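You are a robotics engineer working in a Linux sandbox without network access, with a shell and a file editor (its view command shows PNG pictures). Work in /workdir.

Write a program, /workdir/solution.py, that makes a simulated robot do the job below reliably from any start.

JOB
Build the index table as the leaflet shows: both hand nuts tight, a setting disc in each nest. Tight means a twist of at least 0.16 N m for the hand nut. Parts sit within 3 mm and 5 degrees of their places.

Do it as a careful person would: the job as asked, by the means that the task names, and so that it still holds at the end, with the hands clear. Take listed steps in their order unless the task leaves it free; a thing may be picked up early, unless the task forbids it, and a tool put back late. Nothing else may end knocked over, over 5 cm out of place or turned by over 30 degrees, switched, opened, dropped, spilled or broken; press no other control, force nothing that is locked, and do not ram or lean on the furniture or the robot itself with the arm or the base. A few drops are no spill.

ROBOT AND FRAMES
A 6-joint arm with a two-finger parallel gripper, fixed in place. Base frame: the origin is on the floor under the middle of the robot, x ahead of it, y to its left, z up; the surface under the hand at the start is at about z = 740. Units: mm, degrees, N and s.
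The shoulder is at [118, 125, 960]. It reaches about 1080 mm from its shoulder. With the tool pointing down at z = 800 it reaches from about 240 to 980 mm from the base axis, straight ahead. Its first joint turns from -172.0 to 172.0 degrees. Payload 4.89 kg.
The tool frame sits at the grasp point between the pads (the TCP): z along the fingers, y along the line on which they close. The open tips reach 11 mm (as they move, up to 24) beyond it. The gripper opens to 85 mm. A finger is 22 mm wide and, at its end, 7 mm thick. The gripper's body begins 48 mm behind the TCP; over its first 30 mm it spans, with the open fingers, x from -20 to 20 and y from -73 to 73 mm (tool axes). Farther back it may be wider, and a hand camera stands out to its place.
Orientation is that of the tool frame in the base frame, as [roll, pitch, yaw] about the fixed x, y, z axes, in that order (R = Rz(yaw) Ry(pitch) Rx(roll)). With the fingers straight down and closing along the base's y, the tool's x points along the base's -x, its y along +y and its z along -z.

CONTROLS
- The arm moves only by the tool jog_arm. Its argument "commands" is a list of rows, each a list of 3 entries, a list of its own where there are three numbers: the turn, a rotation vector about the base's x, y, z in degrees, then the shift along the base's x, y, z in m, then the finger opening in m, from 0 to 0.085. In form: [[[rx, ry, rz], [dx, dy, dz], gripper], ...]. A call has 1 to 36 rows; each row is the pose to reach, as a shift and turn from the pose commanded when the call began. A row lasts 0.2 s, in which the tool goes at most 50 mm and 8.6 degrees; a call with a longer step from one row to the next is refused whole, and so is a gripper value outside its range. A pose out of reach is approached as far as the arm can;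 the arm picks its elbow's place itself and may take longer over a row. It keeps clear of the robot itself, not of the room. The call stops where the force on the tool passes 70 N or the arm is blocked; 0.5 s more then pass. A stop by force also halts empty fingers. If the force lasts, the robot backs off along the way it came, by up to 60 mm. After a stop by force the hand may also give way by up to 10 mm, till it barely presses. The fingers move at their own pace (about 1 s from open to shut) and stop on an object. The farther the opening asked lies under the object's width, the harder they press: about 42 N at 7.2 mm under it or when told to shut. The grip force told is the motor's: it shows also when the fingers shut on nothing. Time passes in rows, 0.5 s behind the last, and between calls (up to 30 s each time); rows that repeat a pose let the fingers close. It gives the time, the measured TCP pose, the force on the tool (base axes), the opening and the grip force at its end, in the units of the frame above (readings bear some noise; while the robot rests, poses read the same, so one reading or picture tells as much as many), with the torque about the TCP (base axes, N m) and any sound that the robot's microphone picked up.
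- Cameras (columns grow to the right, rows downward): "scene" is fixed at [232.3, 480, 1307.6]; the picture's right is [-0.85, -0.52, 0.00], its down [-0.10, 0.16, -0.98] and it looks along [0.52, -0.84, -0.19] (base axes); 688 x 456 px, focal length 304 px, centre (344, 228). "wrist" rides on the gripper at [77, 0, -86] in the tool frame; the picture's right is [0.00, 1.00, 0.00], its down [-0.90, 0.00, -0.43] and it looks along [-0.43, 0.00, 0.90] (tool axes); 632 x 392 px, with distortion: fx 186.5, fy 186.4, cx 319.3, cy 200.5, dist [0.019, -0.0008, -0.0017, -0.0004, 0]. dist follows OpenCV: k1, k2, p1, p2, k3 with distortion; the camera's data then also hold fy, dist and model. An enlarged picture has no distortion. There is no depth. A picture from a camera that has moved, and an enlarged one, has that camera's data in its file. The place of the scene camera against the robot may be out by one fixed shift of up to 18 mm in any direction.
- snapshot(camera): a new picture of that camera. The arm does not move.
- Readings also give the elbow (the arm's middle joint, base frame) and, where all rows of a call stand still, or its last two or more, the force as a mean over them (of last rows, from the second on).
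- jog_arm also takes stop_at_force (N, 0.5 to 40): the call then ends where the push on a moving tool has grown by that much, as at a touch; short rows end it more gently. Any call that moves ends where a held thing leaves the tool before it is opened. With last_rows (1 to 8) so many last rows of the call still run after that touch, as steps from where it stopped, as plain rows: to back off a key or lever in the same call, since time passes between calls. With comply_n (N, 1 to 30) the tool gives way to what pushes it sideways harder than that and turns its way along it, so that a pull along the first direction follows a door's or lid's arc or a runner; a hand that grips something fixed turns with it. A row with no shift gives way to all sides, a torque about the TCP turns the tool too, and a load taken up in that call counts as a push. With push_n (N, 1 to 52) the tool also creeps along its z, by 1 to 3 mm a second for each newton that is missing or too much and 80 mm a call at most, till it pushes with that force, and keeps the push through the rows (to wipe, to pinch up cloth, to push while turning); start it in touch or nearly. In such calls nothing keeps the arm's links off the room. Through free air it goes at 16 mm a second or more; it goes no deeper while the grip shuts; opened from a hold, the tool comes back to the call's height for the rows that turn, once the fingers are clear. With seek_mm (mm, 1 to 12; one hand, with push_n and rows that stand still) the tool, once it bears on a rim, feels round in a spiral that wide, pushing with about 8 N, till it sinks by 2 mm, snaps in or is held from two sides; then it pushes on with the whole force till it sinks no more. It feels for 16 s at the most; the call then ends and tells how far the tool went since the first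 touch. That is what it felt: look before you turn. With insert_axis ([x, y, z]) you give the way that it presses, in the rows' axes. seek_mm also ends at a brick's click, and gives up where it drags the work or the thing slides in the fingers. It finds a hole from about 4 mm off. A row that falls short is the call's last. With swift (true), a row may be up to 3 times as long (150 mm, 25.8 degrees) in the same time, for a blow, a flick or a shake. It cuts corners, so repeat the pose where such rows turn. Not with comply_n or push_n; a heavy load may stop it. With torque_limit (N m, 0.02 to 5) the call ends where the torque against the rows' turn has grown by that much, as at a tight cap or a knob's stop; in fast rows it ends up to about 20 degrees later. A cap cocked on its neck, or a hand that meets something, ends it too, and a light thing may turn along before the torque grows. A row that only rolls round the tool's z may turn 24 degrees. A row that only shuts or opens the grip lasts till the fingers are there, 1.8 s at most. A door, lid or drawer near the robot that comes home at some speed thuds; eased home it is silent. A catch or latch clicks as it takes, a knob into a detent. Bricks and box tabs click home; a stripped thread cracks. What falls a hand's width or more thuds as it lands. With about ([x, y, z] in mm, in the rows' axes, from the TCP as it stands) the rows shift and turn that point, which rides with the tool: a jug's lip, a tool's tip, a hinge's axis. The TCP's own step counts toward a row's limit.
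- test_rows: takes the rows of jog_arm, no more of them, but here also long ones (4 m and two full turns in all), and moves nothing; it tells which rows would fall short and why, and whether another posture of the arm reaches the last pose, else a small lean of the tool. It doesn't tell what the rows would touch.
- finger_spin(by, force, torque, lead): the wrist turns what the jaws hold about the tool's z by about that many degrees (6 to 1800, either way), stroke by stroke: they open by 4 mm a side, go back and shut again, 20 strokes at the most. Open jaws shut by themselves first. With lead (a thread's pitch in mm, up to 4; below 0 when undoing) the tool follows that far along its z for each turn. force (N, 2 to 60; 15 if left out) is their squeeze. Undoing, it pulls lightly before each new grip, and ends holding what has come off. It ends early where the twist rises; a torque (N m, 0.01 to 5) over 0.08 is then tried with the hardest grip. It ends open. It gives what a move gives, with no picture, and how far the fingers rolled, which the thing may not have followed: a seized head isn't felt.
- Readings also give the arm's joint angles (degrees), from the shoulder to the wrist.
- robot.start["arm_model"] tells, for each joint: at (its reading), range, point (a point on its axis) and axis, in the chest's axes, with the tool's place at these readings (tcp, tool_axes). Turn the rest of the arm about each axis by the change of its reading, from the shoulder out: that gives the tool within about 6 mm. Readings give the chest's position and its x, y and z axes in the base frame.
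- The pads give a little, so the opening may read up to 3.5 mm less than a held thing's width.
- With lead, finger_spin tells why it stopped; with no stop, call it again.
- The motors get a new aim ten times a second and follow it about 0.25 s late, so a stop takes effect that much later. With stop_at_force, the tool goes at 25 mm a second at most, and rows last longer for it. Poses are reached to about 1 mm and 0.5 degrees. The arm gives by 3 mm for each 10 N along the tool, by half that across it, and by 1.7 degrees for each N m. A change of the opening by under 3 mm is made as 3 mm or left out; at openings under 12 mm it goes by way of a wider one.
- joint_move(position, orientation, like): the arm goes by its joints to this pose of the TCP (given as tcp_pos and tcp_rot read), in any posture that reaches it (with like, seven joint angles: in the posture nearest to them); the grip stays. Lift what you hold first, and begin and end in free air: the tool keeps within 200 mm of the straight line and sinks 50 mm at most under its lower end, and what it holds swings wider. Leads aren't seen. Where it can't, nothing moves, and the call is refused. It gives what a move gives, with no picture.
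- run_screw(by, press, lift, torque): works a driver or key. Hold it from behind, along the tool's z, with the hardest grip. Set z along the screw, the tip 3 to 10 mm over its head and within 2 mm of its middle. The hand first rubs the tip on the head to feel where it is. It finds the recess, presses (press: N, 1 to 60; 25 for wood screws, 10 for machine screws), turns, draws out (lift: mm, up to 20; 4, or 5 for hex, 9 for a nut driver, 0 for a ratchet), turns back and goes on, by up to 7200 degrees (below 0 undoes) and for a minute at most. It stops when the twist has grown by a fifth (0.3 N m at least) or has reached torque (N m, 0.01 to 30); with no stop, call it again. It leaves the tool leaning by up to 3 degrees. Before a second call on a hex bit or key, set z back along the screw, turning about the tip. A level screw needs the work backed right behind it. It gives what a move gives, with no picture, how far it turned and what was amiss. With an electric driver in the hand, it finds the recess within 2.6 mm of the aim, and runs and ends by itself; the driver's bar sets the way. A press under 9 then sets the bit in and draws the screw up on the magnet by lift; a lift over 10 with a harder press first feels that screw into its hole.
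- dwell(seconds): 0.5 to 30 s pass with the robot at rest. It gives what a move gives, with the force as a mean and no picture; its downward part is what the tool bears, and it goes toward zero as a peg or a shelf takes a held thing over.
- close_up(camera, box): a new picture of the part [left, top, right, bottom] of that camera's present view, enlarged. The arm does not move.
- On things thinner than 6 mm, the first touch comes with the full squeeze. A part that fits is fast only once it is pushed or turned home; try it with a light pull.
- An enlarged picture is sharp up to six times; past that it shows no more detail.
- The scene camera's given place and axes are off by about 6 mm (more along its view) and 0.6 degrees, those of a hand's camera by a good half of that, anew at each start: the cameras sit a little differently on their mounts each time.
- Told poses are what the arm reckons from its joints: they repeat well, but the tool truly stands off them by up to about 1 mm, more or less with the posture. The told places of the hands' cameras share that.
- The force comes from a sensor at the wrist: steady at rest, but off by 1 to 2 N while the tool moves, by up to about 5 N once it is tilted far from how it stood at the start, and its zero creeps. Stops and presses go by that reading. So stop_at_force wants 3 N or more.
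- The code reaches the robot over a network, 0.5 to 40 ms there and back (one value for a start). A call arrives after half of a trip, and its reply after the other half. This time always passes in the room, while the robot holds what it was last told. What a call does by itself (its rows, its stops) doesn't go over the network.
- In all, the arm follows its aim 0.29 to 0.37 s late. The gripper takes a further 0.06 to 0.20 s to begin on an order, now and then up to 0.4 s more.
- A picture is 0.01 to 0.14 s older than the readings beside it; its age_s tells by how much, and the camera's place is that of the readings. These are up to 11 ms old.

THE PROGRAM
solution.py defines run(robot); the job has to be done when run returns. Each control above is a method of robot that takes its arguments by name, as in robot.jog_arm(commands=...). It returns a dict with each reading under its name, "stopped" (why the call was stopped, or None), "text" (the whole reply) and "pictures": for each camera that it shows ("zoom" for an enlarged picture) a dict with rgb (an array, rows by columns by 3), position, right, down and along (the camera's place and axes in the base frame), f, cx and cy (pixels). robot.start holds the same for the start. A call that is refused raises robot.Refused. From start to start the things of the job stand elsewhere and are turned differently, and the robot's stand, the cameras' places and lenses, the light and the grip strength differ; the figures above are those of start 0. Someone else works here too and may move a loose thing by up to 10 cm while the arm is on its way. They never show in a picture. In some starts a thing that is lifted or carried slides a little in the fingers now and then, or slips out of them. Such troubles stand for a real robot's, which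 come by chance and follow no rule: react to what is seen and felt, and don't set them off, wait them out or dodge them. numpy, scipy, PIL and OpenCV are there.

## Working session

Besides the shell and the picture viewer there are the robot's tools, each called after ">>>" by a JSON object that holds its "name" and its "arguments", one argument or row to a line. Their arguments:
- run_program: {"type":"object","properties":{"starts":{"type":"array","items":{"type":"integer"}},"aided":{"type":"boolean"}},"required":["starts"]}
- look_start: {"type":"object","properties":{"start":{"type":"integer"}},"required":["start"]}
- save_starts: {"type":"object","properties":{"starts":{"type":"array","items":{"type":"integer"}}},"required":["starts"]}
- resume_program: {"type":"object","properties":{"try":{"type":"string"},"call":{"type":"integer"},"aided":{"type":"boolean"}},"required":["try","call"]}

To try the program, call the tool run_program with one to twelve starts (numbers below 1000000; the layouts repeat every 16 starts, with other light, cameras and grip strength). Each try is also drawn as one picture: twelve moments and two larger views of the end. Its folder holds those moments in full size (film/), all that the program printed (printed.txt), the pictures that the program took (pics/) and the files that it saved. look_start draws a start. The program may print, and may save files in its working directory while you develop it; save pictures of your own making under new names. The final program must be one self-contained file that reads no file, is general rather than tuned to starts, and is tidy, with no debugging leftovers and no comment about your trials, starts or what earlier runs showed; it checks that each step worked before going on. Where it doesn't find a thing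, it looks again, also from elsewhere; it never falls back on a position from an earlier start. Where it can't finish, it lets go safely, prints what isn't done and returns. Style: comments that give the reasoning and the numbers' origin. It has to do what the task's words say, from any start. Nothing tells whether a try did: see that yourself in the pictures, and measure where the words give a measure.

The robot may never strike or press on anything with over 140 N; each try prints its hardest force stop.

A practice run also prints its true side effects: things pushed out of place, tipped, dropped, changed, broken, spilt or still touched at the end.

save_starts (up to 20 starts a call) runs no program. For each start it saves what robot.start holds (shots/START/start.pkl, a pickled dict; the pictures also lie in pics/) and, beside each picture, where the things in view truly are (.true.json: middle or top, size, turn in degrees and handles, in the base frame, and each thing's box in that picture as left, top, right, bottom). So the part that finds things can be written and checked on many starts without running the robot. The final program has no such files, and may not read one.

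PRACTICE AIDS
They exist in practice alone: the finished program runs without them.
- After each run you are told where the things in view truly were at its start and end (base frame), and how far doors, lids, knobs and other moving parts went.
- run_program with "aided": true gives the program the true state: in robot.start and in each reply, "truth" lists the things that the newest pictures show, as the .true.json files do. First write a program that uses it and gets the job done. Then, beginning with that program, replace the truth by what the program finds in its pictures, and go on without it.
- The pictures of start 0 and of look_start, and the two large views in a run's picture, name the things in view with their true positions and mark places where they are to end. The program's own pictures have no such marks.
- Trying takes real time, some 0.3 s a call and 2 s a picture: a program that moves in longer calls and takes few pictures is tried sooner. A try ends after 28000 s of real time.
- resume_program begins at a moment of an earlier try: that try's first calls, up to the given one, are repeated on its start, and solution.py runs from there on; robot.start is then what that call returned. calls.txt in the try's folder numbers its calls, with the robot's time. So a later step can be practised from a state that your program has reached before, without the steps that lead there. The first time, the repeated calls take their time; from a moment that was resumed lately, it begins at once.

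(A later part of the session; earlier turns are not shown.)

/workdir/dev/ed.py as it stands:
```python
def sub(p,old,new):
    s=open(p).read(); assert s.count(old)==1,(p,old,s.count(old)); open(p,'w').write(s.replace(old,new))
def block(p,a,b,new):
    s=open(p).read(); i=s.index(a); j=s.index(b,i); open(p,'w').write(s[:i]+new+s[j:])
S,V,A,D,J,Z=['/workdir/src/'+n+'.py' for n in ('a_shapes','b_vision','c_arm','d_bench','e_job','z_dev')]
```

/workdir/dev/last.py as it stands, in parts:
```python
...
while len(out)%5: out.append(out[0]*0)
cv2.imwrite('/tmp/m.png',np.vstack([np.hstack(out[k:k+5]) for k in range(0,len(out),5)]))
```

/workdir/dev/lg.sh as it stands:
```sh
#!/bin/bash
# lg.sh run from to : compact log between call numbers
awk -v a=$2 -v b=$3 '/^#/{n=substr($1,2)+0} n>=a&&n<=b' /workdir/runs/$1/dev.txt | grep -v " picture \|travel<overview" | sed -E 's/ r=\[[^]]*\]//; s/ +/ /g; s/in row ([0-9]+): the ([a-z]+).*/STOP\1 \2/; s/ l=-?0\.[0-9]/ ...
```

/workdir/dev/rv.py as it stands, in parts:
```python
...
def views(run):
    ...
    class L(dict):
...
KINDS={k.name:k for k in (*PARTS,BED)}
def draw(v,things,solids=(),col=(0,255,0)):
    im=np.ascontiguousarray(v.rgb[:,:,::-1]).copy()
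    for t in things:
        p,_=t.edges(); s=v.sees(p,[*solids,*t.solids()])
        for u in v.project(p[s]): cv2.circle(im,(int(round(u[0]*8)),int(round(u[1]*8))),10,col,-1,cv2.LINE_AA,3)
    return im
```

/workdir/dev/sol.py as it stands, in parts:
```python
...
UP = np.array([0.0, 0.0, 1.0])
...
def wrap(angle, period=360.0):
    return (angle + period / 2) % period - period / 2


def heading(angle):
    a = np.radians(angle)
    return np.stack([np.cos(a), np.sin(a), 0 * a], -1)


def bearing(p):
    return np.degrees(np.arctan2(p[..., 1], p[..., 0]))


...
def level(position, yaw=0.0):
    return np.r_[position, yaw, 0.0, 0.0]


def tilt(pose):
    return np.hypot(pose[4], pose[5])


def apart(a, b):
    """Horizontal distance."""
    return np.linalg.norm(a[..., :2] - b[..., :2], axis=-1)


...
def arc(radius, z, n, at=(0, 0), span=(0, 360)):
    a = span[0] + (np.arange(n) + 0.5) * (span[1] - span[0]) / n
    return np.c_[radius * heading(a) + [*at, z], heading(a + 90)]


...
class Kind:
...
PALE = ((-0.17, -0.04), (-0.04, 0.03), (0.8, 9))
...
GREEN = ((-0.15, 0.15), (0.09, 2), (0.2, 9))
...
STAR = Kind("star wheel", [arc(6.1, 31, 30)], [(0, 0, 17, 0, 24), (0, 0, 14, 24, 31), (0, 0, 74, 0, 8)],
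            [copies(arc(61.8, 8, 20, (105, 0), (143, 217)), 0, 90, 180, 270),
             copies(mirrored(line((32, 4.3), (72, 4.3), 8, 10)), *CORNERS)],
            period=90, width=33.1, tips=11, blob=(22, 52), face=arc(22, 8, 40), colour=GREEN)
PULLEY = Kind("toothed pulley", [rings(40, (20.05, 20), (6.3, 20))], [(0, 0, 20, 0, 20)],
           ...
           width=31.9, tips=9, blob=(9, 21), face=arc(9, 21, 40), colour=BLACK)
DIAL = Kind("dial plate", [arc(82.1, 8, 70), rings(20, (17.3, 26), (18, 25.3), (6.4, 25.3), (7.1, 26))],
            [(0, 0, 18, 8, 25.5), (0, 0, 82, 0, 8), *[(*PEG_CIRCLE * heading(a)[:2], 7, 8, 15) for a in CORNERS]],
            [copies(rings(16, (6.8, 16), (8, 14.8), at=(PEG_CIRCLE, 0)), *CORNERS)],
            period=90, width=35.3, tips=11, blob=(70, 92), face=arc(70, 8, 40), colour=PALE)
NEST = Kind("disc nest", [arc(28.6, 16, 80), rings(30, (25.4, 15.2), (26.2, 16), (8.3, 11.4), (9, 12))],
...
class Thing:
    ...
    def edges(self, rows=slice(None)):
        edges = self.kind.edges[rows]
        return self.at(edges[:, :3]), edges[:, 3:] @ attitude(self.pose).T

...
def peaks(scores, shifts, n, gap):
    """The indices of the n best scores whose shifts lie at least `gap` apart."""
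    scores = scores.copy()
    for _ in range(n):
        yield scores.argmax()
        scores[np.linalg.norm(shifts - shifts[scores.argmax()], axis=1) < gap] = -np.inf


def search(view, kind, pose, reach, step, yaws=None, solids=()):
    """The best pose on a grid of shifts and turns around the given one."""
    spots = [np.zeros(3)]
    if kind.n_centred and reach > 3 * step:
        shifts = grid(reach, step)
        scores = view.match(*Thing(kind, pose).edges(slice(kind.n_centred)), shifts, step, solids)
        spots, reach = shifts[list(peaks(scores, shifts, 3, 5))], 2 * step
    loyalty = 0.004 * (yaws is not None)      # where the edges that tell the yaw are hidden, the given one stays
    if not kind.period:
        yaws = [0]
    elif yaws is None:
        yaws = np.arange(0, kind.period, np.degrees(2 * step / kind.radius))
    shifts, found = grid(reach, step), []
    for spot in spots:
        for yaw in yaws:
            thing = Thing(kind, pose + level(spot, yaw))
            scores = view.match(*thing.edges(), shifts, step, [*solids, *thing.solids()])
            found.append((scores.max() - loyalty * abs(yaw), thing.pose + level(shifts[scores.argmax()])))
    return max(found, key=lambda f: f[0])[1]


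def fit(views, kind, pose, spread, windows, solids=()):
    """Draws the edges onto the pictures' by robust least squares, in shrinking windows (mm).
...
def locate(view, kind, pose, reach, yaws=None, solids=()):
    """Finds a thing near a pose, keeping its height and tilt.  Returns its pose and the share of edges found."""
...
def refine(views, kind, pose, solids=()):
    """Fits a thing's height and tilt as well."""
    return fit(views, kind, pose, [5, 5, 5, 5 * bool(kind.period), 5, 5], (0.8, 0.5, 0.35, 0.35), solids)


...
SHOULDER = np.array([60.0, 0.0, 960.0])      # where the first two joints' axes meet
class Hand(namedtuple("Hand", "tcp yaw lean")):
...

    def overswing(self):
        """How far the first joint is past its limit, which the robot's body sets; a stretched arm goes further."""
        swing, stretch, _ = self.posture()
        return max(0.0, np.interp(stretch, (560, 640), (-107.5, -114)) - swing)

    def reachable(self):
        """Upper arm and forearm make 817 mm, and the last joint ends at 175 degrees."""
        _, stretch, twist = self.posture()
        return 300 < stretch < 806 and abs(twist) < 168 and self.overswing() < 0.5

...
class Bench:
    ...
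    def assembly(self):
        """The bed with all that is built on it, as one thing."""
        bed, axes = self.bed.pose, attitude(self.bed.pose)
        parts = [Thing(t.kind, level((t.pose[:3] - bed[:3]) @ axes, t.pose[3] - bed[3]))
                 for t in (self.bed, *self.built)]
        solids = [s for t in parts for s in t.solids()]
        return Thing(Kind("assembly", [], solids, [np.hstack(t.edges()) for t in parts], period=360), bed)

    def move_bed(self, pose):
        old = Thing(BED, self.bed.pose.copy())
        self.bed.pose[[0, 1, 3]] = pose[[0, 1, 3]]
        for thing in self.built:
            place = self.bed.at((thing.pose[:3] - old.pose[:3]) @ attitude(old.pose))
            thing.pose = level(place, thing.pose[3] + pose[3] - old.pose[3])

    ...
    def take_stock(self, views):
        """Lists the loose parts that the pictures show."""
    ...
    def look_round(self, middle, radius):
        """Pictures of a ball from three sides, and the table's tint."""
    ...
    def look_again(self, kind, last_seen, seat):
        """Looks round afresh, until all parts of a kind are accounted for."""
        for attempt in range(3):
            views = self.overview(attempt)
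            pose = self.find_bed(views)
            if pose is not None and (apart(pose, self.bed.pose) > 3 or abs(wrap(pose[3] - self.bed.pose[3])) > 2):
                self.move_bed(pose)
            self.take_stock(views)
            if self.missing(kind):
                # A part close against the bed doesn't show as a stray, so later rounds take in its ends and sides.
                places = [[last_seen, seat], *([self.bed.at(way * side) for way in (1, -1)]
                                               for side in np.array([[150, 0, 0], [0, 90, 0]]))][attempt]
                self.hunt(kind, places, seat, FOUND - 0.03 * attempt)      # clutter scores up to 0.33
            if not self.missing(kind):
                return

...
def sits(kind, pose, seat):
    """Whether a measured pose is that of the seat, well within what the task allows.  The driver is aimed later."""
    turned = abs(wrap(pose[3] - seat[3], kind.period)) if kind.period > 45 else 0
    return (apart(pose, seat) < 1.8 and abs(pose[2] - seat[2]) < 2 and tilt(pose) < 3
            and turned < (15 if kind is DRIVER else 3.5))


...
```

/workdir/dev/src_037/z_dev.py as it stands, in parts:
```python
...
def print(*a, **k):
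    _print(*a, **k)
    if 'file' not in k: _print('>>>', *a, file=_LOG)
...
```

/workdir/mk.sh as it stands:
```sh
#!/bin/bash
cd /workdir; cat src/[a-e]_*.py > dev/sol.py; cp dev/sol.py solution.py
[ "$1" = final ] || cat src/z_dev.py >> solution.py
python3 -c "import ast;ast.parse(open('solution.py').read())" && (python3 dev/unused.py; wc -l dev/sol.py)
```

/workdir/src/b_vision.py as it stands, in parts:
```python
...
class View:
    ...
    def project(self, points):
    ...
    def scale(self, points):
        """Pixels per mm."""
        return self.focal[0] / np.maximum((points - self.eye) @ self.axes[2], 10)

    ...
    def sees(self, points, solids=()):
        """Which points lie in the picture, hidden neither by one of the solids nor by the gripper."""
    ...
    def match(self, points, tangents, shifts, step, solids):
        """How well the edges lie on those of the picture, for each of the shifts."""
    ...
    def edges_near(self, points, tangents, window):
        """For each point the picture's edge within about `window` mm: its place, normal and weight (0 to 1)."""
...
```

```bash
cd /workdir && cat dev/rv.py | head -60; grep -n "fit calibrate" runs/043_start*/dev.txt | cut -c1-200; dev/lg.sh 043_start1006 259 264 200; dev/lg.sh 043_start1026 245 250 200; dev/lg.sh 043_start1010 62 68 200; dev/lg.sh 043_start1029 53 60 200;  dev/lg.sh 043_start1031 332 339 200
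```

```text
"""Load views of a run."""
import pickle, json, glob, sys, numpy as np, cv2
sys.path.insert(0,'/workdir/dev')
from sol import *
np.set_printoptions(precision=2, suppress=True, linewidth=200)
def views(run):
    d='/workdir/runs/'+run
    V,F=pickle.load(open(d+'/views.pkl','rb'))
    files=sorted(glob.glob(d+'/pics/*_zoom.png'),key=lambda f:int(f.split('/')[-1].split('_')[0]))
    assert len(files)==len(V),(len(files),len(V))
    class L(dict):
        def __missing__(s,n):
            k=[v[0] for v in V].index(n); f=files[k]; j=json.load(open(f[:-3]+'json'))
            j['rgb']=cv2.imread(f)[:,:,::-1].copy()
            s[n]=View(j,*V[k][2:5],np.r_[V[k][5],0,0][:8]); s[n].who=V[k][1]; return s[n]
    return L(),V,F
KINDS={k.name:k for k in (*PARTS,BED)}
def draw(v,things,solids=(),col=(0,255,0)):
    im=np.ascontiguousarray(v.rgb[:,:,::-1]).copy()
    for t in things:
        p,_=t.edges(); s=v.sees(p,[*solids,*t.solids()])
        for u in v.project(p[s]): cv2.circle(im,(int(round(u[0]*8)),int(round(u[1]*8))),10,col,-1,cv2.LINE_AA,3)
    return im
runs/043_start1000/dev.txt:25:   fit calibrate bed plate q=0.86 x [ 507.1  -503.42  740.16  232.85    0.      0.     -1.49    2.8    -3.01   -0.16    0.02   -0.07   -0.06    0.01] d [ 0.93 -1.66  0.16
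runs/043_start1002/dev.txt:21:   fit calibrate bed plate q=0.82 x [ 606.97 -487.23  740.13   36.89    0.      0.     -1.53   -1.49    2.89   -0.18    0.02    0.06    0.06   -0.15] d [ 0.96 -1.49  0.13
runs/043_start1006/dev.txt:21:   fit calibrate bed plate q=0.78 x [ 451.24 -436.23  740.26  227.2     0.      0.      0.41   -0.78   -4.7     0.12   -0.21   -0.21    0.16    0.19] d [-4.35  1.96  0.26
runs/043_start1010/dev.txt:21:   fit calibrate bed plate q=0.86 x [ 474.63 -460.45  740.58  224.77    0.      0.      3.82    0.19    2.85   -0.22   -0.15    0.43    0.08    0.05] d [-6.24  2.81  0.58
runs/043_start1024/dev.txt:23:   fit calibrate bed plate q=0.79 x [ 568.53 -498.61  740.52  225.15    0.      0.      0.52   -2.08    0.99   -0.24   -0.02   -0.05    0.11    0.14] d [-4.18 -1.47  0.52
runs/043_start1025/dev.txt:27:   fit calibrate bed plate q=0.90 x [ 548.41 -516.51  740.59  136.89    0.      0.      0.32   -0.81   -1.14    0.1     0.38   -0.15    0.07    0.01] d [ 1.88 -1.57  0.59
runs/043_start1026/dev.txt:25:   fit calibrate bed plate q=0.90 x [ 473.62 -460.25  740.67  224.79    0.      0.     -0.27    0.7   -10.23   -0.08    0.18    0.07    0.1     0.  ] d [ -1.62  -4.07   0
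runs/043_start1028/dev.txt:21:   fit calibrate bed plate q=0.88 x [ 504.36 -514.86  740.93  228.29    0.      0.      3.02    2.     -3.65   -0.16    0.03   -0.14    0.14   -0.07] d [-2.86  2.5   0.93
runs/043_start1029/dev.txt:25:   fit calibrate bed plate q=0.79 x [ 474.62 -541.5   740.88  230.28    0.      0.     -0.05    1.11   -6.95    0.24    0.13    0.36   -0.07    0.  ] d [ 0.79 -1.42  0.88
runs/043_start1031/dev.txt:21:   fit calibrate bed plate q=0.81 x [ 436.65 -551.71  740.55  200.77    0.      0.      1.45   -1.46    0.      0.1     0.29    0.53    0.01    0.25] d [-1.22 -1.73  0.55
runs/043_start1034/dev.txt:23:   fit calibrate bed plate q=0.83 x [ 607.14 -487.38  740.06   36.98    0.      0.      0.45    0.51    2.58    0.22    0.21    0.03    0.08   -0.13] d [ 1.89  4.64  0.06
runs/043_start40/dev.txt:21:   fit calibrate bed plate q=0.86 x [ 507.51 -503.18  740.43  232.74    0.      0.     -0.57    2.45   -1.55   -0.16   -0.35    0.13    0.09    0.1 ] d [-1.62  2.47  0.43  
 locate inspect hand nut q=0.94 x [ 417.73 -472.99 818.76 236.03 0. 0. ] d [ 0.69 -0.27 0. 9.03]
 refine inspect hand nut q=0.94 x [ 417.78 -473.11 818.82 236. -0.41 -0.2 ] d [ 0.05 -0.12 0.06 -0.02 -0.41 -0.2 ]
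#260 travel<true_driver n=16 p=[ 417.1 -472.4 886.5] y=-148.0 e=[ 0.1 0.3 -0.1] F=[-0.2, -0.2, 0.0] T=[0.03, -0.05, 0.0] w=56.3 
 locate driver_error driver wheel q=0.19 x [ 415.89 -473.03 767.26 947.95 0. 0. ] d [ -1.14 -0.32 0. 359.78]
 fit driver_error driver wheel q=0.64 x [ 416.39 -472.74 768.86 947.63 -0.17 0.19] d [ 0.5 0.3 1.6 -0.33 -0.17 0.19]
#262 travel<pick n=20 p=[ 599.8 -218.7 821.4] y=138.7 e=[ 0. -0.2 0.1] F=[-0.1, -0.2, -0.2] T=[0.01, -0.04, -0.02] w=85.1 
 locate sight dial plate q=0.39 x [ 600.37 -219.04 740.26 42.63 0. 0. ] d [ 0.59 -0.54 0. 1.45]
>>> dial plate: the dial plate isn't where it was
#264 set_opening<let_go n=1 p=[ 599.7 -218.7 821.4] y=138.6 e=[-0.1 -0.1 0.1] F=[-0.1, -0.3, -0.3] T=[0.02, -0.05, -0.02] w=85.1 
#245 travel<true_driver n=17 p=[ 438.6 -495.6 887.1] y=-135.3 e=[ 0.6 -0.3 0. ] F=[-0.9, 0.7, 0.8] T=[-0.13, -0.14, 0.02] w=56.4 
 locate driver_error driver wheel q=0.68 x [ 438.01 -495.78 767.67 944.42 0. 0. ] d [ 0.02 -0.45 0. -0.38]
 fit driver_error driver wheel q=0.81 x [ 438.2 -495.63 767.55 944.45 -0. 0.3 ] d [ 0.19 0.14 -0.12 0.03 -0. 0.3 ]
#247 travel<pick n=21 p=[ 581.6 -195.7 821.2] y=139.8 e=[-0.6 -0.3 -0.5] F=[-0.2, -0.1, -0.6] T=[-0.01, -0.05, 0.01] w=85.2 
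 locate sight dial plate q=0.17 x [ 578.3 -192.5 740.67 44.13 0. 0. ] d [-3.93 2.9 0. 1.83]
>>> dial plate: the dial plate isn't where it was
#249 set_opening<let_go n=1 p=[ 581.5 -195.8 821.2] y=139.8 e=[-0.5 -0.3 -0.3] F=[-0.4, 0.1, -0.4] T=[-0.03, -0.07, 0.0] w=85.2 
#250 rise<let_go n=3 p=[ 581.4 -195.5 911. ] y=139.8 e=[-0.4 0.1 0.3] F=[-0.4, 1.2, -0.4] T=[-0.17, -0.06, 0.0] w=85.2 
 stock missing [] [('driver wheel', 214.0, -555.0), ('short bush', 216.0, -390.0), ('toothed pulley', 343.0, -417.0), ('hand nut', 56.0, -566.0), ('star wheel', 296.0, -749.0), ('setting disc', 87.0, 
#64 travel<recheck n=21 p=[ 516. -419.1 877.8] y=125.0 e=[-0.2 -0.2 0.2] F=[0.5, 0.6, -0.2] T=[-0.09, 0.08, -0.01] w=85.1 
#65 inspect<recheck n=1 p=[ 516. -419.1 877.8] y=125.0 e=[-0.2 -0.2 0.2] F=[0.6, 0.6, 0.1] T=[-0.08, 0.08, -0.01] w=85.1 
#66 inspect<recheck n=3 p=[ 516. -419.1 877.8] y=125.0 e=[-0.1 -0.1 0.1] F=[0.7, 0.6, -0.2] T=[-0.08, 0.1, 0.0] w=85.1 
 locate inspect tall bush q=0.65 x [ 513.99 -421.59 757.58 224.59 0. 0. ] d [-2.26 -2.73 0. 0. ]
 refine inspect tall bush q=0.66 x [ 513.86 -421.59 757.88 224.59 -0.35 0.29] d [-0.13 -0. 0.3 0. -0.35 0.29]
>>> tall bush, seen again: the tall bush doesn't sit right
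#68 rise<overview n=1 p=[ 516.2 -419.1 910.5] y=125.0 e=[ 0.1 -0.1 -0.1] F=[0.1, 0.0, -0.2] T=[-0.01, 0.0, -0.02] w=85.1 
#53 inspect<put_on n=3 p=[ 442.1 -579.1 877.7] y=117.8 e=[-0.2 0.5 -0.2] F=[0.1, -0.3, 0.1] T=[0.03, 0.01, -0.02] w=85.1 
 locate inspect short bush q=0.89 x [ 442.5 -580.04 757.88 230.18 0. 0. ] d [ 0.06 -0.13 0. 0. ]
 refine inspect short bush q=0.89 x [ 442.51 -579.89 758.31 230.18 0.18 -0.4 ] d [ 0.01 0.16 0.43 0. 0.18 -0.4 ]
#55 travel<pick n=23 p=[ 121.1 -649.7 834.7] y=-21.9 e=[ 0.5 0.1 -0.2] F=[0.1, 0.3, 0.3] T=[-0.03, 0.02, 0.0] w=85.1 
 locate sight driver wheel q=0.91 x [ 121.17 -650.83 740.88 339.36 0. 0. ] d [ 0.56 -1.08 0. 1.26]
#57 pick<take n=4 p=[ 121.2 -651.6 815.4] y=-20.6 e=[ 0. -0.8 0.4] F=[0.1, -0.1, 0.7] T=[0.0, 0.03, 0.0] w=51.3 
#58 reach_for<pick n=8 p=[ 120.7 -650.6 782. ] y=-20.6 e=[-0.5 0.2 -0. ] F=[-0.1, 0.1, 0.2] T=[-0.01, -0.02, 0.0] w=51.3 
 locate pick driver wheel q=0.04 x [ 115.47 -648.32 740.88 339.56 0. 0. ] d [-5.7 2.52 0. 0.2 ]
>>> driver wheel: the driver wheel isn't between the fingers
#60 set_opening<let_go n=1 p=[ 120.7 -650.6 782.2] y=-20.7 e=[-0.3 0.2 0.2] F=[-0.6, 0.0, 0.2] T=[0.01, -0.08, 0.01] w=51.3 
#332 travel<true_driver n=15 p=[ 389.2 -569.7 887. ] y=-159.2 e=[-0.4 -0. 0.1] F=[0.2, -0.8, 0.6] T=[0.11, 0.04, -0.02] w=56.2 
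 locate driver_error driver wheel q=0.59 x [ 390.25 -569.56 767.55 1280.75 0. 0. ] d [ 0.62 0.09 0. 359.72]
 fit driver_error driver wheel q=0.69 x [ 389.84 -569.3 768.64 1280.97 0.15 -0.11] d [-0.41 0.26 1.09 0.22 0.15 -0.11]
#334 travel<pick n=19 p=[ 635.1 -425. 811.3] y=135.0 e=[-0. -0.4 -0.3] F=[-0.9, -1.2, 0.3] T=[0.15, -0.11, 0.0] w=84.6 
 locate sight disc nest q=0.66 x [ 637.29 -425.57 740.55 0. 0. 0. ] d [ 2.15 -1.01 0. 0. ]
 locate sight disc nest q=0.46 x [ 635.84 -424.06 740.55 0. 0. 0. ] d [0.7 0.51 0. 0. ]
#336 pick<take n=4 p=[ 637.4 -425.1 788.3] y=135.0 e=[0.1 0.5 0.1] F=[-0.7, -0.8, 0.6] T=[0.11, -0.08, 0.0] w=74.9 
#337 reach_for<pick n=6 p=[ 637.3 -425.9 763.7] y=135.0 e=[ 0. -0.3 -0. ] F=[-0.6, -0.9, 0.5] T=[0.12, -0.06, -0.01] w=74.9 
 locate pick disc nest q=0.06 x [ 642.64 -422.36 740.55 0. 0. 0. ] d [5.35 3.22 0. 0. ]
>>> disc nest 1: the disc nest isn't between the fingers
#339 set_opening<let_go n=1 p=[ 637.2 -425.8 763.6] y=135.0 e=[-0.1 -0.1 -0.1] F=[-0.7, -1.0, 0.6] T=[0.14, -0.07, -0.01] w=74.9 
```

```bash
cd /workdir/dev && cat > t20.py <<'E'
# t20.py run:n ... : picture n with its last logged fit
from rv import *
out=[]
for a in sys.argv[1:]:
    run,n=a.split(':'); n=int(n); L,V,F=views(run); v=L[n]
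    f=[f for f in F if f[0]==n][0]
    im=draw(v,[Thing(KINDS[f[1]],f[3][:6])],f[5])
    im=cv2.resize(im,(632,392),interpolation=cv2.INTER_AREA); cv2.putText(im,'%s #%d q=%.2f'%(run[-4:],n,f[4]),(3,14),0,0.5,(255,0,255)); out.append(im)
while len(out)%2: out.append(out[0]*0)
cv2.imwrite('/tmp/m.png',np.vstack([np.hstack(out[k:k+2]) for k in range(0,len(out),2)]))
E
python3 t20.py 043_start1006:110 043_start1006:263 043_start1026:103 043_start1026:248 043_start1029:59 043_start1031:338
```

```text
(no output)
```

View /tmp/m.png

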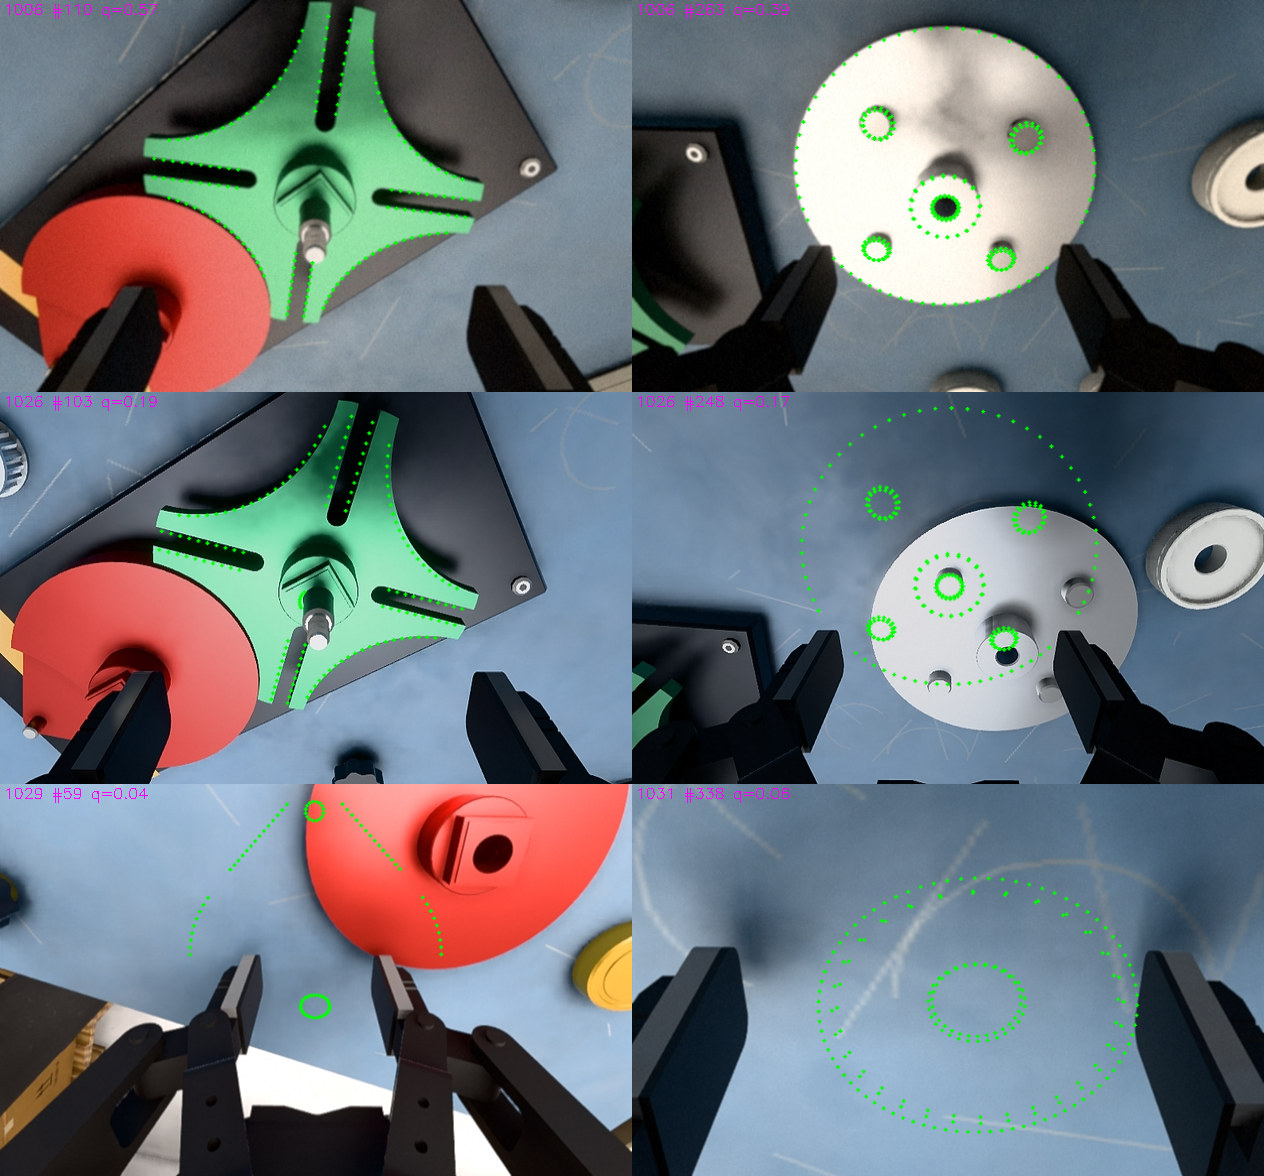

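```bash
cd /workdir && cat > dev/qstat.py <<'E'
import re,glob,sys,collections,numpy as np
Q=collections.defaultdict(list)
for pat in sys.argv[1:]:
  for f in sorted(glob.glob('/workdir/runs/%s_*/dev.txt'%pat)):
    run=f.split('/')[-2]; n=0; last=None
    for l in open(f):
        if l[0]=='#': n=int(l.split()[0][1:])
        m=re.match(r'\s+(locate|refine|fit) (\w+) ([a-z ]+) q=([\d.]+) x \[(.*?)\] d \[(.*?)\]',l)
        if m:
            key=(m[2],m[3]); q=float(m[4])
            if last==(n,key): Q[key][-1]=(max(q,Q[key][-1][0]),)+Q[key][-1][1:]
            else: Q[key].append((q,run,n))
            last=(n,key)
for k in sorted(Q):
    v=sorted(Q[k]); print('%-13s%-15s n=%3d med %.2f  '%(*k,len(v),v[len(v)//2][0]),' '.join('%.2f(%s#%d)'%(q,r.split('start')[1],n) for q,r,n in v[:5]))
E
python3 dev/qstat.py 037 043
```

```text
calibrate    bed plate       n= 24 med 0.86   0.78(1006#20) 0.79(1024#22) 0.79(1029#24) 0.80(44#24) 0.81(1031#19)
check_grip   dial plate      n= 24 med 0.70   0.56(1024#215) 0.57(1006#320) 0.61(41#195) 0.61(1029#226) 0.61(1034#235)
check_grip   disc nest       n= 96 med 0.75   0.64(1006#441) 0.64(1025#355) 0.65(1006#426) 0.65(1025#299) 0.66(1024#373)
check_grip   driver wheel    n= 24 med 0.92   0.75(51#63) 0.80(1034#62) 0.85(1031#65) 0.86(1029#91) 0.87(1006#77)
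check_grip   hand nut        n= 48 med 0.95   0.89(41#210) 0.90(46#128) 0.90(46#220) 0.90(1029#148) 0.91(40#121)
check_grip   setting disc    n= 96 med 0.83   0.70(1006#526) 0.73(43#387) 0.74(44#467) 0.74(1024#413) 0.75(41#478)
check_grip   short bush      n= 24 med 0.95   0.91(1006#62) 0.93(41#47) 0.93(1024#48) 0.94(42#61) 0.94(1000#48)
check_grip   star wheel      n= 24 med 0.93   0.74(1006#102) 0.80(1024#97) 0.81(1034#77) 0.82(41#77) 0.83(1000#79)
check_grip   tall bush       n= 24 med 0.85   0.74(41#32) 0.80(1006#38) 0.81(46#31) 0.82(1000#33) 0.82(1024#32)
check_grip   toothed pulley  n= 24 med 0.96   0.90(46#110) 0.91(1010#161) 0.92(41#92) 0.92(1000#94) 0.93(1026#149)
check_work   assembly        n=384 med 0.80   0.56(1034#464) 0.58(49#331) 0.58(1006#510) 0.59(1031#372) 0.60(1006#101)
driver_error driver wheel    n=145 med 0.75   0.58(41#103) 0.61(40#102) 0.62(1000#100) 0.62(1000#104) 0.62(1000#184)
inspect      dial plate      n= 24 med 0.71   0.64(41#201) 0.64(1034#241) 0.65(1029#232) 0.66(1006#326) 0.67(1024#221)
inspect      disc nest       n=116 med 0.77   0.65(1006#432) 0.66(1029#369) 0.67(1024#349) 0.67(1024#379) 0.70(1025#305)
inspect      driver wheel    n= 24 med 0.76   0.70(1029#97) 0.72(41#68) 0.72(1000#70) 0.72(1006#83) 0.73(48#68)
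inspect      hand nut        n= 48 med 0.93   0.86(1029#215) 0.88(1006#400) 0.89(41#278) 0.90(42#294) 0.90(44#305)
inspect      setting disc    n=202 med 0.92   0.85(1006#550) 0.85(1024#460) 0.85(1024#478) 0.86(41#484) 0.86(1006#502)
inspect      short bush      n= 25 med 0.88   0.73(1006#68) 0.78(41#53) 0.80(46#61) 0.80(1024#54) 0.82(1000#54)
inspect      star wheel      n= 30 med 0.97   0.39(1026#103) 0.50(40#87) 0.54(1000#85) 0.70(1006#311) 0.75(1006#110)
inspect      tall bush       n= 27 med 0.73   0.60(1024#39) 0.63(1024#88) 0.65(41#38) 0.66(1006#44) 0.66(1010#67)
inspect      toothed pulley  n= 24 med 0.96   0.91(48#106) 0.92(40#112) 0.95(44#136) 0.95(51#112) 0.95(1002#124)
pick         dial plate      n= 27 med 0.66   0.46(1024#211) 0.48(41#191) 0.51(1000#213) 0.51(40#194) 0.54(44#219)
pick         disc nest       n=111 med 0.75   0.06(1031#338) 0.64(40#324) 0.65(1024#305) 0.67(43#313) 0.67(1029#314)
pick         driver wheel    n= 25 med 0.84   0.04(1029#59) 0.63(49#56) 0.68(1002#72) 0.69(1026#78) 0.71(51#59)
pick         hand nut        n= 48 med 0.95   0.85(1024#226) 0.85(1029#237) 0.87(42#224) 0.89(1031#260) 0.91(1002#222)
pick         setting disc    n=124 med 0.87   0.70(43#398) 0.70(1031#440) 0.71(1006#507) 0.73(1006#522) 0.74(1006#467)
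pick         short bush      n= 29 med 0.96   0.89(1002#57) 0.89(1034#42) 0.93(46#42) 0.94(1006#49) 0.95(40#46)
pick         star wheel      n= 27 med 0.94   0.74(1024#93) 0.75(1006#98) 0.82(41#73) 0.84(1034#73) 0.88(1000#75)
pick         tall bush       n= 28 med 0.88   0.80(1006#34) 0.84(1002#42) 0.85(40#31) 0.85(41#28) 0.85(42#42)
pick         toothed pulley  n= 27 med 0.99   0.91(41#88) 0.94(1006#166) 0.96(43#101) 0.99(40#92) 0.99(42#103)
sight        dial plate      n= 29 med 0.66   0.17(1026#248) 0.39(1006#263) 0.45(1024#208) 0.49(1000#210) 0.52(1000#186)
sight        disc nest       n=114 med 0.75   0.09(1028#278) 0.43(1000#323) 0.58(1029#311) 0.62(1024#302) 0.62(1025#308)
sight        driver wheel    n= 25 med 0.81   0.66(1010#124) 0.68(41#55) 0.68(1024#56) 0.69(49#53) 0.70(1028#52)
sight        hand nut        n= 48 med 0.91   0.79(1024#223) 0.81(1002#219) 0.82(1000#110) 0.83(42#221) 0.84(1034#243)
sight        setting disc    n=124 med 0.88   0.77(1029#387) 0.82(44#399) 0.82(1006#479) 0.82(1031#412) 0.83(50#391)
sight        short bush      n= 29 med 0.94   0.78(1002#54) 0.80(1006#55) 0.80(1034#39) 0.83(1006#46) 0.84(1000#41)
sight        star wheel      n= 28 med 0.95   0.02(1024#71) 0.70(1006#95) 0.85(41#70) 0.88(46#78) 0.89(1006#85)
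sight        tall bush       n= 28 med 0.79   0.62(1029#26) 0.67(1006#31) 0.69(1024#25) 0.70(1000#26) 0.71(1031#28)
sight        toothed pulley  n= 29 med 0.98   0.04(43#82) 0.70(1034#113) 0.97(1006#163) 0.98(42#100) 0.98(44#117)
```

```bash
cd /workdir && cp dev/sol.py dev/sol_old.py && PYTHONPATH=dev python3 - <<'E'
from ed import *
block(A,"    def overswing(self):","    def reachable(self):",'''    def overswing(self):
        """How far the first joint is past where the upper arm meets the robot's body.  A lowered one goes further."""
        swing, wrist, _ = self.wrist()
        ahead, above = (wrist - SHOULDER) @ heading(swing), wrist[2] - SHOULDER[2]
        lowered = np.degrees(np.arctan2(ahead, above) - np.arccos(min(1, np.hypot(ahead, above) / 817)))
        return max(0.0, np.interp(lowered, (22, 46), (-107.5, -116)) - swing)

''')
sub(V,"if kind.n_centred and reach > 3 * step:","if kind.n_centred and reach > 5 * step:       # a wide search goes by the round edges first")
sub(V,"spots, reach = shifts[list(peaks(scores, shifts, 3, 5))], 2 * step","spots, reach = [*spots, *shifts[list(peaks(scores, shifts, 3, 5))]], 2 * step")
sub(S,'DIAL = Kind("dial plate", [arc(82.1, 8, 70),','# The dial\'s rim has the most points, as bright light washes out its hub and pegs.\nDIAL = Kind("dial plate", [arc(82.1, 8, 180),')
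sub(D,"""                self.move_bed(pose)
            self.take_stock(views)
""","""                close, _ = self.look_round(pose[:3], 150)       # a picture from afar can be out by that much
                self.move_bed(fit(close, self.assembly().kind, pose, [5, 5, 0, 2, 0, 0], (6, 4, 3, 2, 1.2, 0.8))[0])
            self.take_stock(views)
""")
E
./mk.sh; awk 'length>120' src/[a-e]*.py
cat > dev/t21.py <<'E'
# re-runs logged close fits with the old and the new code
from rv import *
import sol_old as O, sol as N, os, collections
R=collections.defaultdict(list)
for d in sorted(glob.glob('/workdir/runs/037_*')+glob.glob('/workdir/runs/043_*')):
    run=os.path.basename(d); L,V,F=views(run); seen=set()
    for n,name,p0,x,q,solids in F:
        if name not in ('dial plate','star wheel') or n in seen: continue
        seen.add(n); v=L[n]; who=v.who.split('<')[0]
        arg={'sight':(15,None),'pick':(4,[0]),'check_grip':(4,np.arange(-14,15,2)),'inspect':(5,np.arange(-12,13,1.5))}.get(who)
        if not arg: continue
        k=[k for k in N.PARTS if k.name==name][0]
        y,r=N.locate(v,k,p0,*arg,solids); z,s=N.refine([v],k,y,solids)
        R[who,name].append((r,q,apart(x,y),wrap(y[3]-x[3],90),s,z[2]-y[2],tilt(z-y),run[9:],n))
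for k in sorted(R):
    v=sorted(R[k]); a=np.array([x[:7] for x in v]); ok=a[:,0]>.35
    print(k,len(v),'med %.2f'%np.median(a[:,0]),'max dxy %.2f dyaw %.2f'%(np.abs(a[ok,2]).max(),np.abs(a[ok,3]).max()),'refine dz %.2f..%.2f tilt %.2f'%(a[ok,5].min(),a[ok,5].max(),a[ok,6].max()))
    print('    ',' '.join('%.2f<-%.2f(%s#%d)'%(x[0],x[1],x[7],x[8]) for x in v[:5]))
E
cd dev && time python3 t21.py
```

```text
1761 dev/sol.py
('check_grip', 'dial plate') 24 med 0.71 max dxy 0.75 dyaw 1.29 refine dz -1.75..1.09 tilt 0.63
     0.43<-0.38(45#191) 0.48<-0.43(1024#215) 0.49<-0.49(41#195) 0.55<-0.51(1000#217) 0.55<-0.51(40#198)
('check_grip', 'star wheel') 24 med 0.92 max dxy 0.00 dyaw 0.00 refine dz -0.80..0.49 tilt 0.60
     0.74<-0.74(1006#102) 0.76<-0.76(41#77) 0.79<-0.79(1024#97) 0.81<-0.81(1034#77) 0.81<-0.81(47#74)
('inspect', 'dial plate') 24 med 0.75 max dxy 0.39 dyaw 0.16 refine dz -0.33..0.77 tilt 0.36
     0.47<-0.47(40#204) 0.53<-0.52(1006#326) 0.53<-0.58(1031#255) 0.54<-0.59(1000#223) 0.54<-0.55(41#201)
('inspect', 'star wheel') 30 med 0.93 max dxy 1.66 dyaw 0.54 refine dz -0.92..1.42 tilt 1.23
     0.56<-0.57(1006#311) 0.59<-0.57(1006#110) 0.76<-0.56(41#83) 0.81<-0.83(1024#108) 0.85<-0.28(1000#85)
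('pick', 'dial plate') 27 med 0.72 max dxy 0.34 dyaw 0.43 refine dz -0.34..0.75 tilt 0.43
     0.48<-0.48(41#191) 0.50<-0.46(1024#211) 0.54<-0.51(40#194) 0.55<-0.54(44#219) 0.55<-0.56(1000#189)
('pick', 'star wheel') 27 med 0.94 max dxy 0.00 dyaw 0.00 refine dz -0.55..0.64 tilt 0.47
     0.74<-0.74(1024#93) 0.75<-0.75(1006#98) 0.82<-0.82(41#73) 0.84<-0.84(1034#73) 0.88<-0.88(1000#75)
('sight', 'dial plate') 29 med 0.74 max dxy 0.52 dyaw 0.71 refine dz -0.50..1.10 tilt 0.48
     0.10<-0.17(1026#248) 0.41<-0.39(1006#263) 0.47<-0.53(41#188) 0.48<-0.49(1000#210) 0.49<-0.45(1024#208)
('sight', 'star wheel') 28 med 0.94 max dxy 0.00 dyaw 0.00 refine dz -0.83..1.35 tilt 0.84
     0.03<-0.02(1024#71) 0.70<-0.70(1006#95) 0.85<-0.85(41#70) 0.88<-0.88(46#78) 0.89<-0.89(1006#85)
real	0m53.044s
user	0m51.568s
sys	0m0.451s
```

```bash
cd /workdir/dev && cat > t22.py <<'E'
from rv import *
out=[]
for a in sys.argv[1:]:
    run,n=a.split(':'); n=int(n); L,V,F=views(run); v=L[n]
    f=[f for f in F if f[0]==n][0]; t=Thing(DIAL,f[3][:6]); p,tg=t.edges(); s=v.sees(p,[*f[5],*t.solids()])
    uv,nm,w=v.edges_near(p,tg,1.0)
    out_=v.project(p+0.1*np.cross(tg,UP))-v.project(p)
    miss=((uv-v.project(p))*nm).sum(1)/v.scale(p)*np.sign((out_*nm).sum(1))
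    print(a,v.who,'px/mm %.2f'%v.scale(t.pose[:3]),'eye az',round(bearing(v.eye-t.pose[:3])-t.pose[3])%360)
    print('  rim',' '.join('%5.2f'%np.median(miss[k:k+10]) if s[k:k+10].sum()>5 else '    -' for k in range(0,180,10)))
    for nmx,(i,j) in dict(hub1=(180,200),hub2=(200,220),bore1=(220,240),bore2=(240,260),pegs=(260,388)).items():
        k=np.arange(i,j)[s[i:j]]; print('  ',nmx,len(k),'%.2f'%np.mean(w[k]*(np.abs(miss[k])<.35)),end='')
    print()
    im=v.rgb[:,:,::-1]; 
    for ang in (180,90):
        u=v.project(t.pose[:3]+8*UP+82*heading(bearing(v.eye-t.pose[:3])+ang-180)); out.append(cv2.resize(cv2.getRectSubPix(np.ascontiguousarray(im),(40,40),tuple(map(float,u))),(200,200),interpolation=cv2.INTER_NEAREST))
cv2.imwrite('/tmp/m.png',np.vstack([np.hstack(out[0::2]),np.hstack(out[1::2])]))
E
python3 t22.py 043_start1006:263 037_start41:188 043_start1000:210 043_start1024:208 037_start45:191 037_start40:204
```

```text
043_start1006:263 sight<pick px/mm 1.72 eye az 95
  rim  0.33  0.54  0.78  0.83  0.78  0.84  0.80  0.83  0.83  0.75     -  0.40  0.23  0.12 -0.01 -0.01     -  0.18
   hub1 20 0.19   hub2 20 0.15   bore1 20 0.79   bore2 20 0.05   pegs 128 0.26
037_start41:188 sight<pick px/mm 1.75 eye az 9
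  rim  0.40  0.45  0.55  0.70  0.72  0.63     -  0.38  0.30  0.25  0.05 -0.03     -  0.24  0.29  0.40  0.41  0.36
   hub1 20 0.39   hub2 20 0.03   bore1 20 0.50   bore2 20 0.05   pegs 128 0.44
043_start1000:210 sight<pick px/mm 1.74 eye az 349
  rim  0.56  0.63  0.67  0.59  0.42     -  0.22  0.06  0.08 -0.00 -0.04     -  0.20  0.34  0.49  0.63  0.59  0.47
   hub1 20 0.19   hub2 20 0.20   bore1 20 0.75   bore2 20 0.30   pegs 128 0.39
043_start1024:208 sight<pick px/mm 1.78 eye az 80
  rim  0.57  0.63  0.58  0.52  0.40  0.41  0.45  0.52  0.52     -  0.37  0.19  0.11  0.01  0.03  0.16     -  0.37
   hub1 20 0.32   hub2 20 0.16   bore1 20 0.89   bore2 20 0.00   pegs 128 0.36
037_start45:191 check_grip<put_on px/mm 1.88 eye az 10
  rim     - -0.62 -0.59 -0.62 -0.80     -     -     -     -     -     -     -     -     -  0.68 -1.09 -0.86 -0.82
   hub1 18 0.06   hub2 16 0.26   bore1 20 0.60   bore2 20 0.35   pegs 64 0.44Traceback (most recent call last):
  File "/workdir/dev/t22.py", line 4, in <module>
    run,n=a.split(':'); n=int(n); L,V,F=views(run); v=L[n]
                                                      ~^^^
  File "/workdir/dev/rv.py", line 13, in __missing__
    k=[v[0] for v in V].index(n); f=files[k]; j=json.load(open(f[:-3]+'json'))
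ValueError: 204 is not in list
```

View /tmp/m.png

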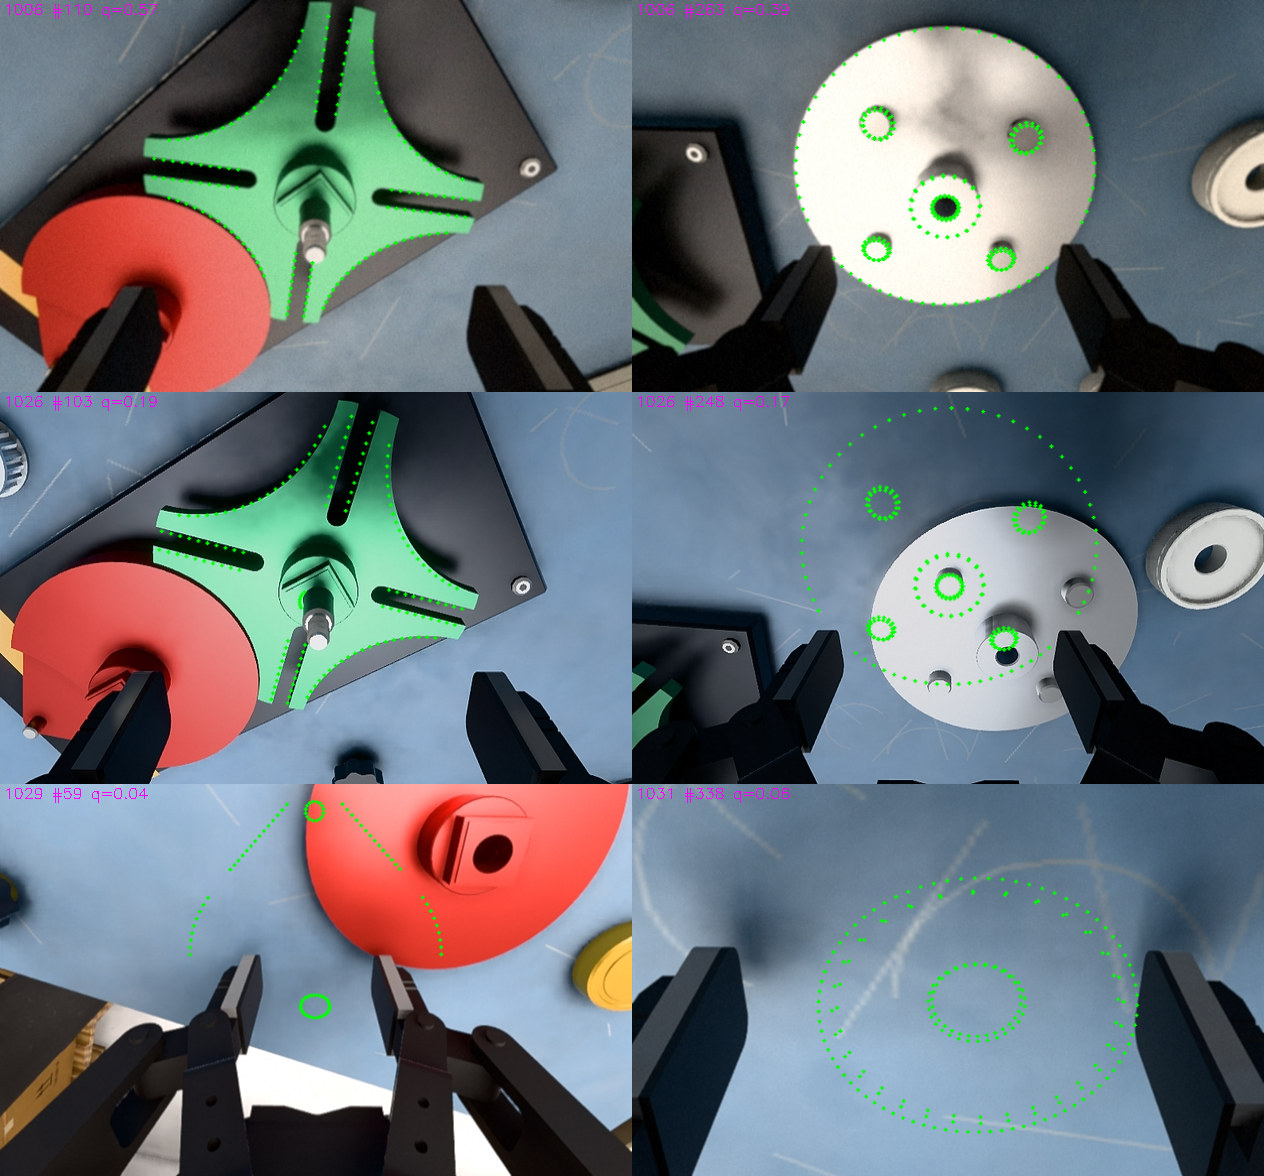

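```bash
cd /workdir && PYTHONPATH=dev python3 - <<'E'
from ed import *
sub(S,"# The dial's rim has the most points, as bright light washes out its hub and pegs.\n","# Bright light washes out the dial's hub and pegs and swells its rim, so the rim has more points and slack.\n")
sub(S,"face=arc(70, 8, 40), colour=PALE)","face=arc(70, 8, 40), colour=PALE, slack=0.7)")
sub(S,"face=arc(22, 8, 40), colour=GREEN)","face=arc(22, 8, 40), colour=GREEN, slack=0.5)")
E
./mk.sh; awk 'length>120' src/[a-e]*.py; cd dev; python3 t21.py
```

```text
1761 dev/sol.py
('check_grip', 'dial plate') 24 med 0.82 max dxy 0.71 dyaw 1.19 refine dz -1.75..1.13 tilt 0.67
     0.57<-0.38(45#191) 0.63<-0.43(1024#215) 0.66<-0.51(1000#217) 0.67<-0.49(41#195) 0.71<-0.51(40#198)
('check_grip', 'star wheel') 24 med 0.94 max dxy 0.10 dyaw 0.06 refine dz -0.79..0.49 tilt 1.77
     0.78<-0.74(1006#102) 0.85<-0.76(41#77) 0.86<-0.79(1024#97) 0.86<-0.82(1000#79) 0.89<-0.82(1002#92)
('inspect', 'dial plate') 24 med 0.83 max dxy 0.43 dyaw 0.25 refine dz -0.34..0.80 tilt 0.33
     0.70<-0.47(40#204) 0.75<-0.58(1031#255) 0.77<-0.52(1006#326) 0.77<-0.55(41#201) 0.79<-0.59(1000#223)
('inspect', 'star wheel') 30 med 0.99 max dxy 1.70 dyaw 0.53 refine dz -0.91..1.51 tilt 1.42
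     0.62<-0.57(1006#311) 0.74<-0.57(1006#110) 0.89<-0.83(1024#108) 0.92<-0.56(41#83) 0.93<-0.28(1000#85)
('pick', 'dial plate') 27 med 0.82 max dxy 0.40 dyaw 0.50 refine dz -0.33..0.77 tilt 0.41
     0.67<-0.46(1024#211) 0.68<-0.48(41#191) 0.70<-0.56(1000#189) 0.72<-0.51(1000#213) 0.73<-0.51(40#194)
('pick', 'star wheel') 27 med 0.96 max dxy 0.05 dyaw 0.04 refine dz -0.53..0.68 tilt 0.49
     0.82<-0.75(1006#98) 0.83<-0.74(1024#93) 0.90<-0.82(41#73) 0.91<-0.84(1034#73) 0.93<-0.93(1006#88)
('sight', 'dial plate') 29 med 0.82 max dxy 0.57 dyaw 1.08 refine dz -0.53..1.10 tilt 0.46
     0.12<-0.17(1026#248) 0.57<-0.39(1006#263) 0.60<-0.45(1024#208) 0.67<-0.53(41#188) 0.71<-0.57(44#216)
('sight', 'star wheel') 28 med 0.95 max dxy 0.04 dyaw 0.03 refine dz -0.77..1.43 tilt 0.80
     0.04<-0.02(1024#71) 0.83<-0.70(1006#95) 0.87<-0.85(41#70) 0.89<-0.89(1006#85) 0.90<-0.88(46#78)
```

```bash
cd /workdir/dev && cat > t23.py <<'E'
# the fallback of check_grip on logged pictures of well-held wheels
from rv import *
import os, collections
for kind,slacks in ((STAR,(.3,.4,.5)),(DIAL,(.7,))):
  for slack in slacks:
    kind.slack=slack; R=[]
    for d in sorted(glob.glob('/workdir/runs/037_*')+glob.glob('/workdir/runs/043_*')):
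        run=os.path.basename(d); L,V,F=views(run); seen=set()
        for n,name,p0,x,q,solids in F:
            if name!=kind.name or n in seen or not L[n].who.startswith('check_grip'): continue
            seen.add(n); view=L[n]; yaws=np.arange(-14,15,2)
            pose,share=locate(view,kind,p0,4,yaws); free,_=refine([view],kind,pose)
            if share<.55 or apart(pose,p0)>1.5 or abs(free[2]-pose[2])>1.3 or tilt(free-pose)>1.5:
                tries=[locate(view,kind,p0+level(drop*UP),10,yaws) for drop in np.arange(-12,5,1.5)]
                pose,share=max((refine([view],kind,p) for p,_ in tries),key=lambda f:f[1])
                t=tilt(pose-p0); pose,share=locate(view,kind,np.r_[pose[:4],p0[4:]],1,[0])
                R.append('%s#%d tilt %.1f dz %.1f q %.2f'%(run[9:],n,t,pose[2]-p0[2],share))
    print(kind.name,slack,R)
E
python3 t23.py
```

```text
star wheel 0.3 []
star wheel 0.4 []
star wheel 0.5 ['1029#107 tilt 0.7 dz 0.1 q 0.95']
dial plate 0.7 ['45#191 tilt 0.2 dz -1.8 q 0.81']
```

```bash
cd /workdir && PYTHONPATH=dev python3 - <<'E'
from ed import *
sub(J,"abs(pose[2] - seat[2]) < 2 and tilt(pose) < 3","abs(pose[2] - seat[2]) < 2.5 and tilt(pose) < 3")
sub(J,"Whether a measured pose is that of the seat, well within what the task allows.  The driver is aimed later.","Whether a measured pose is that of the seat, within what the task allows.  The driver is aimed later.")
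E
./mk.sh; awk 'length>120' src/[a-e]*.py
```

```text
1761 dev/sol.py
```

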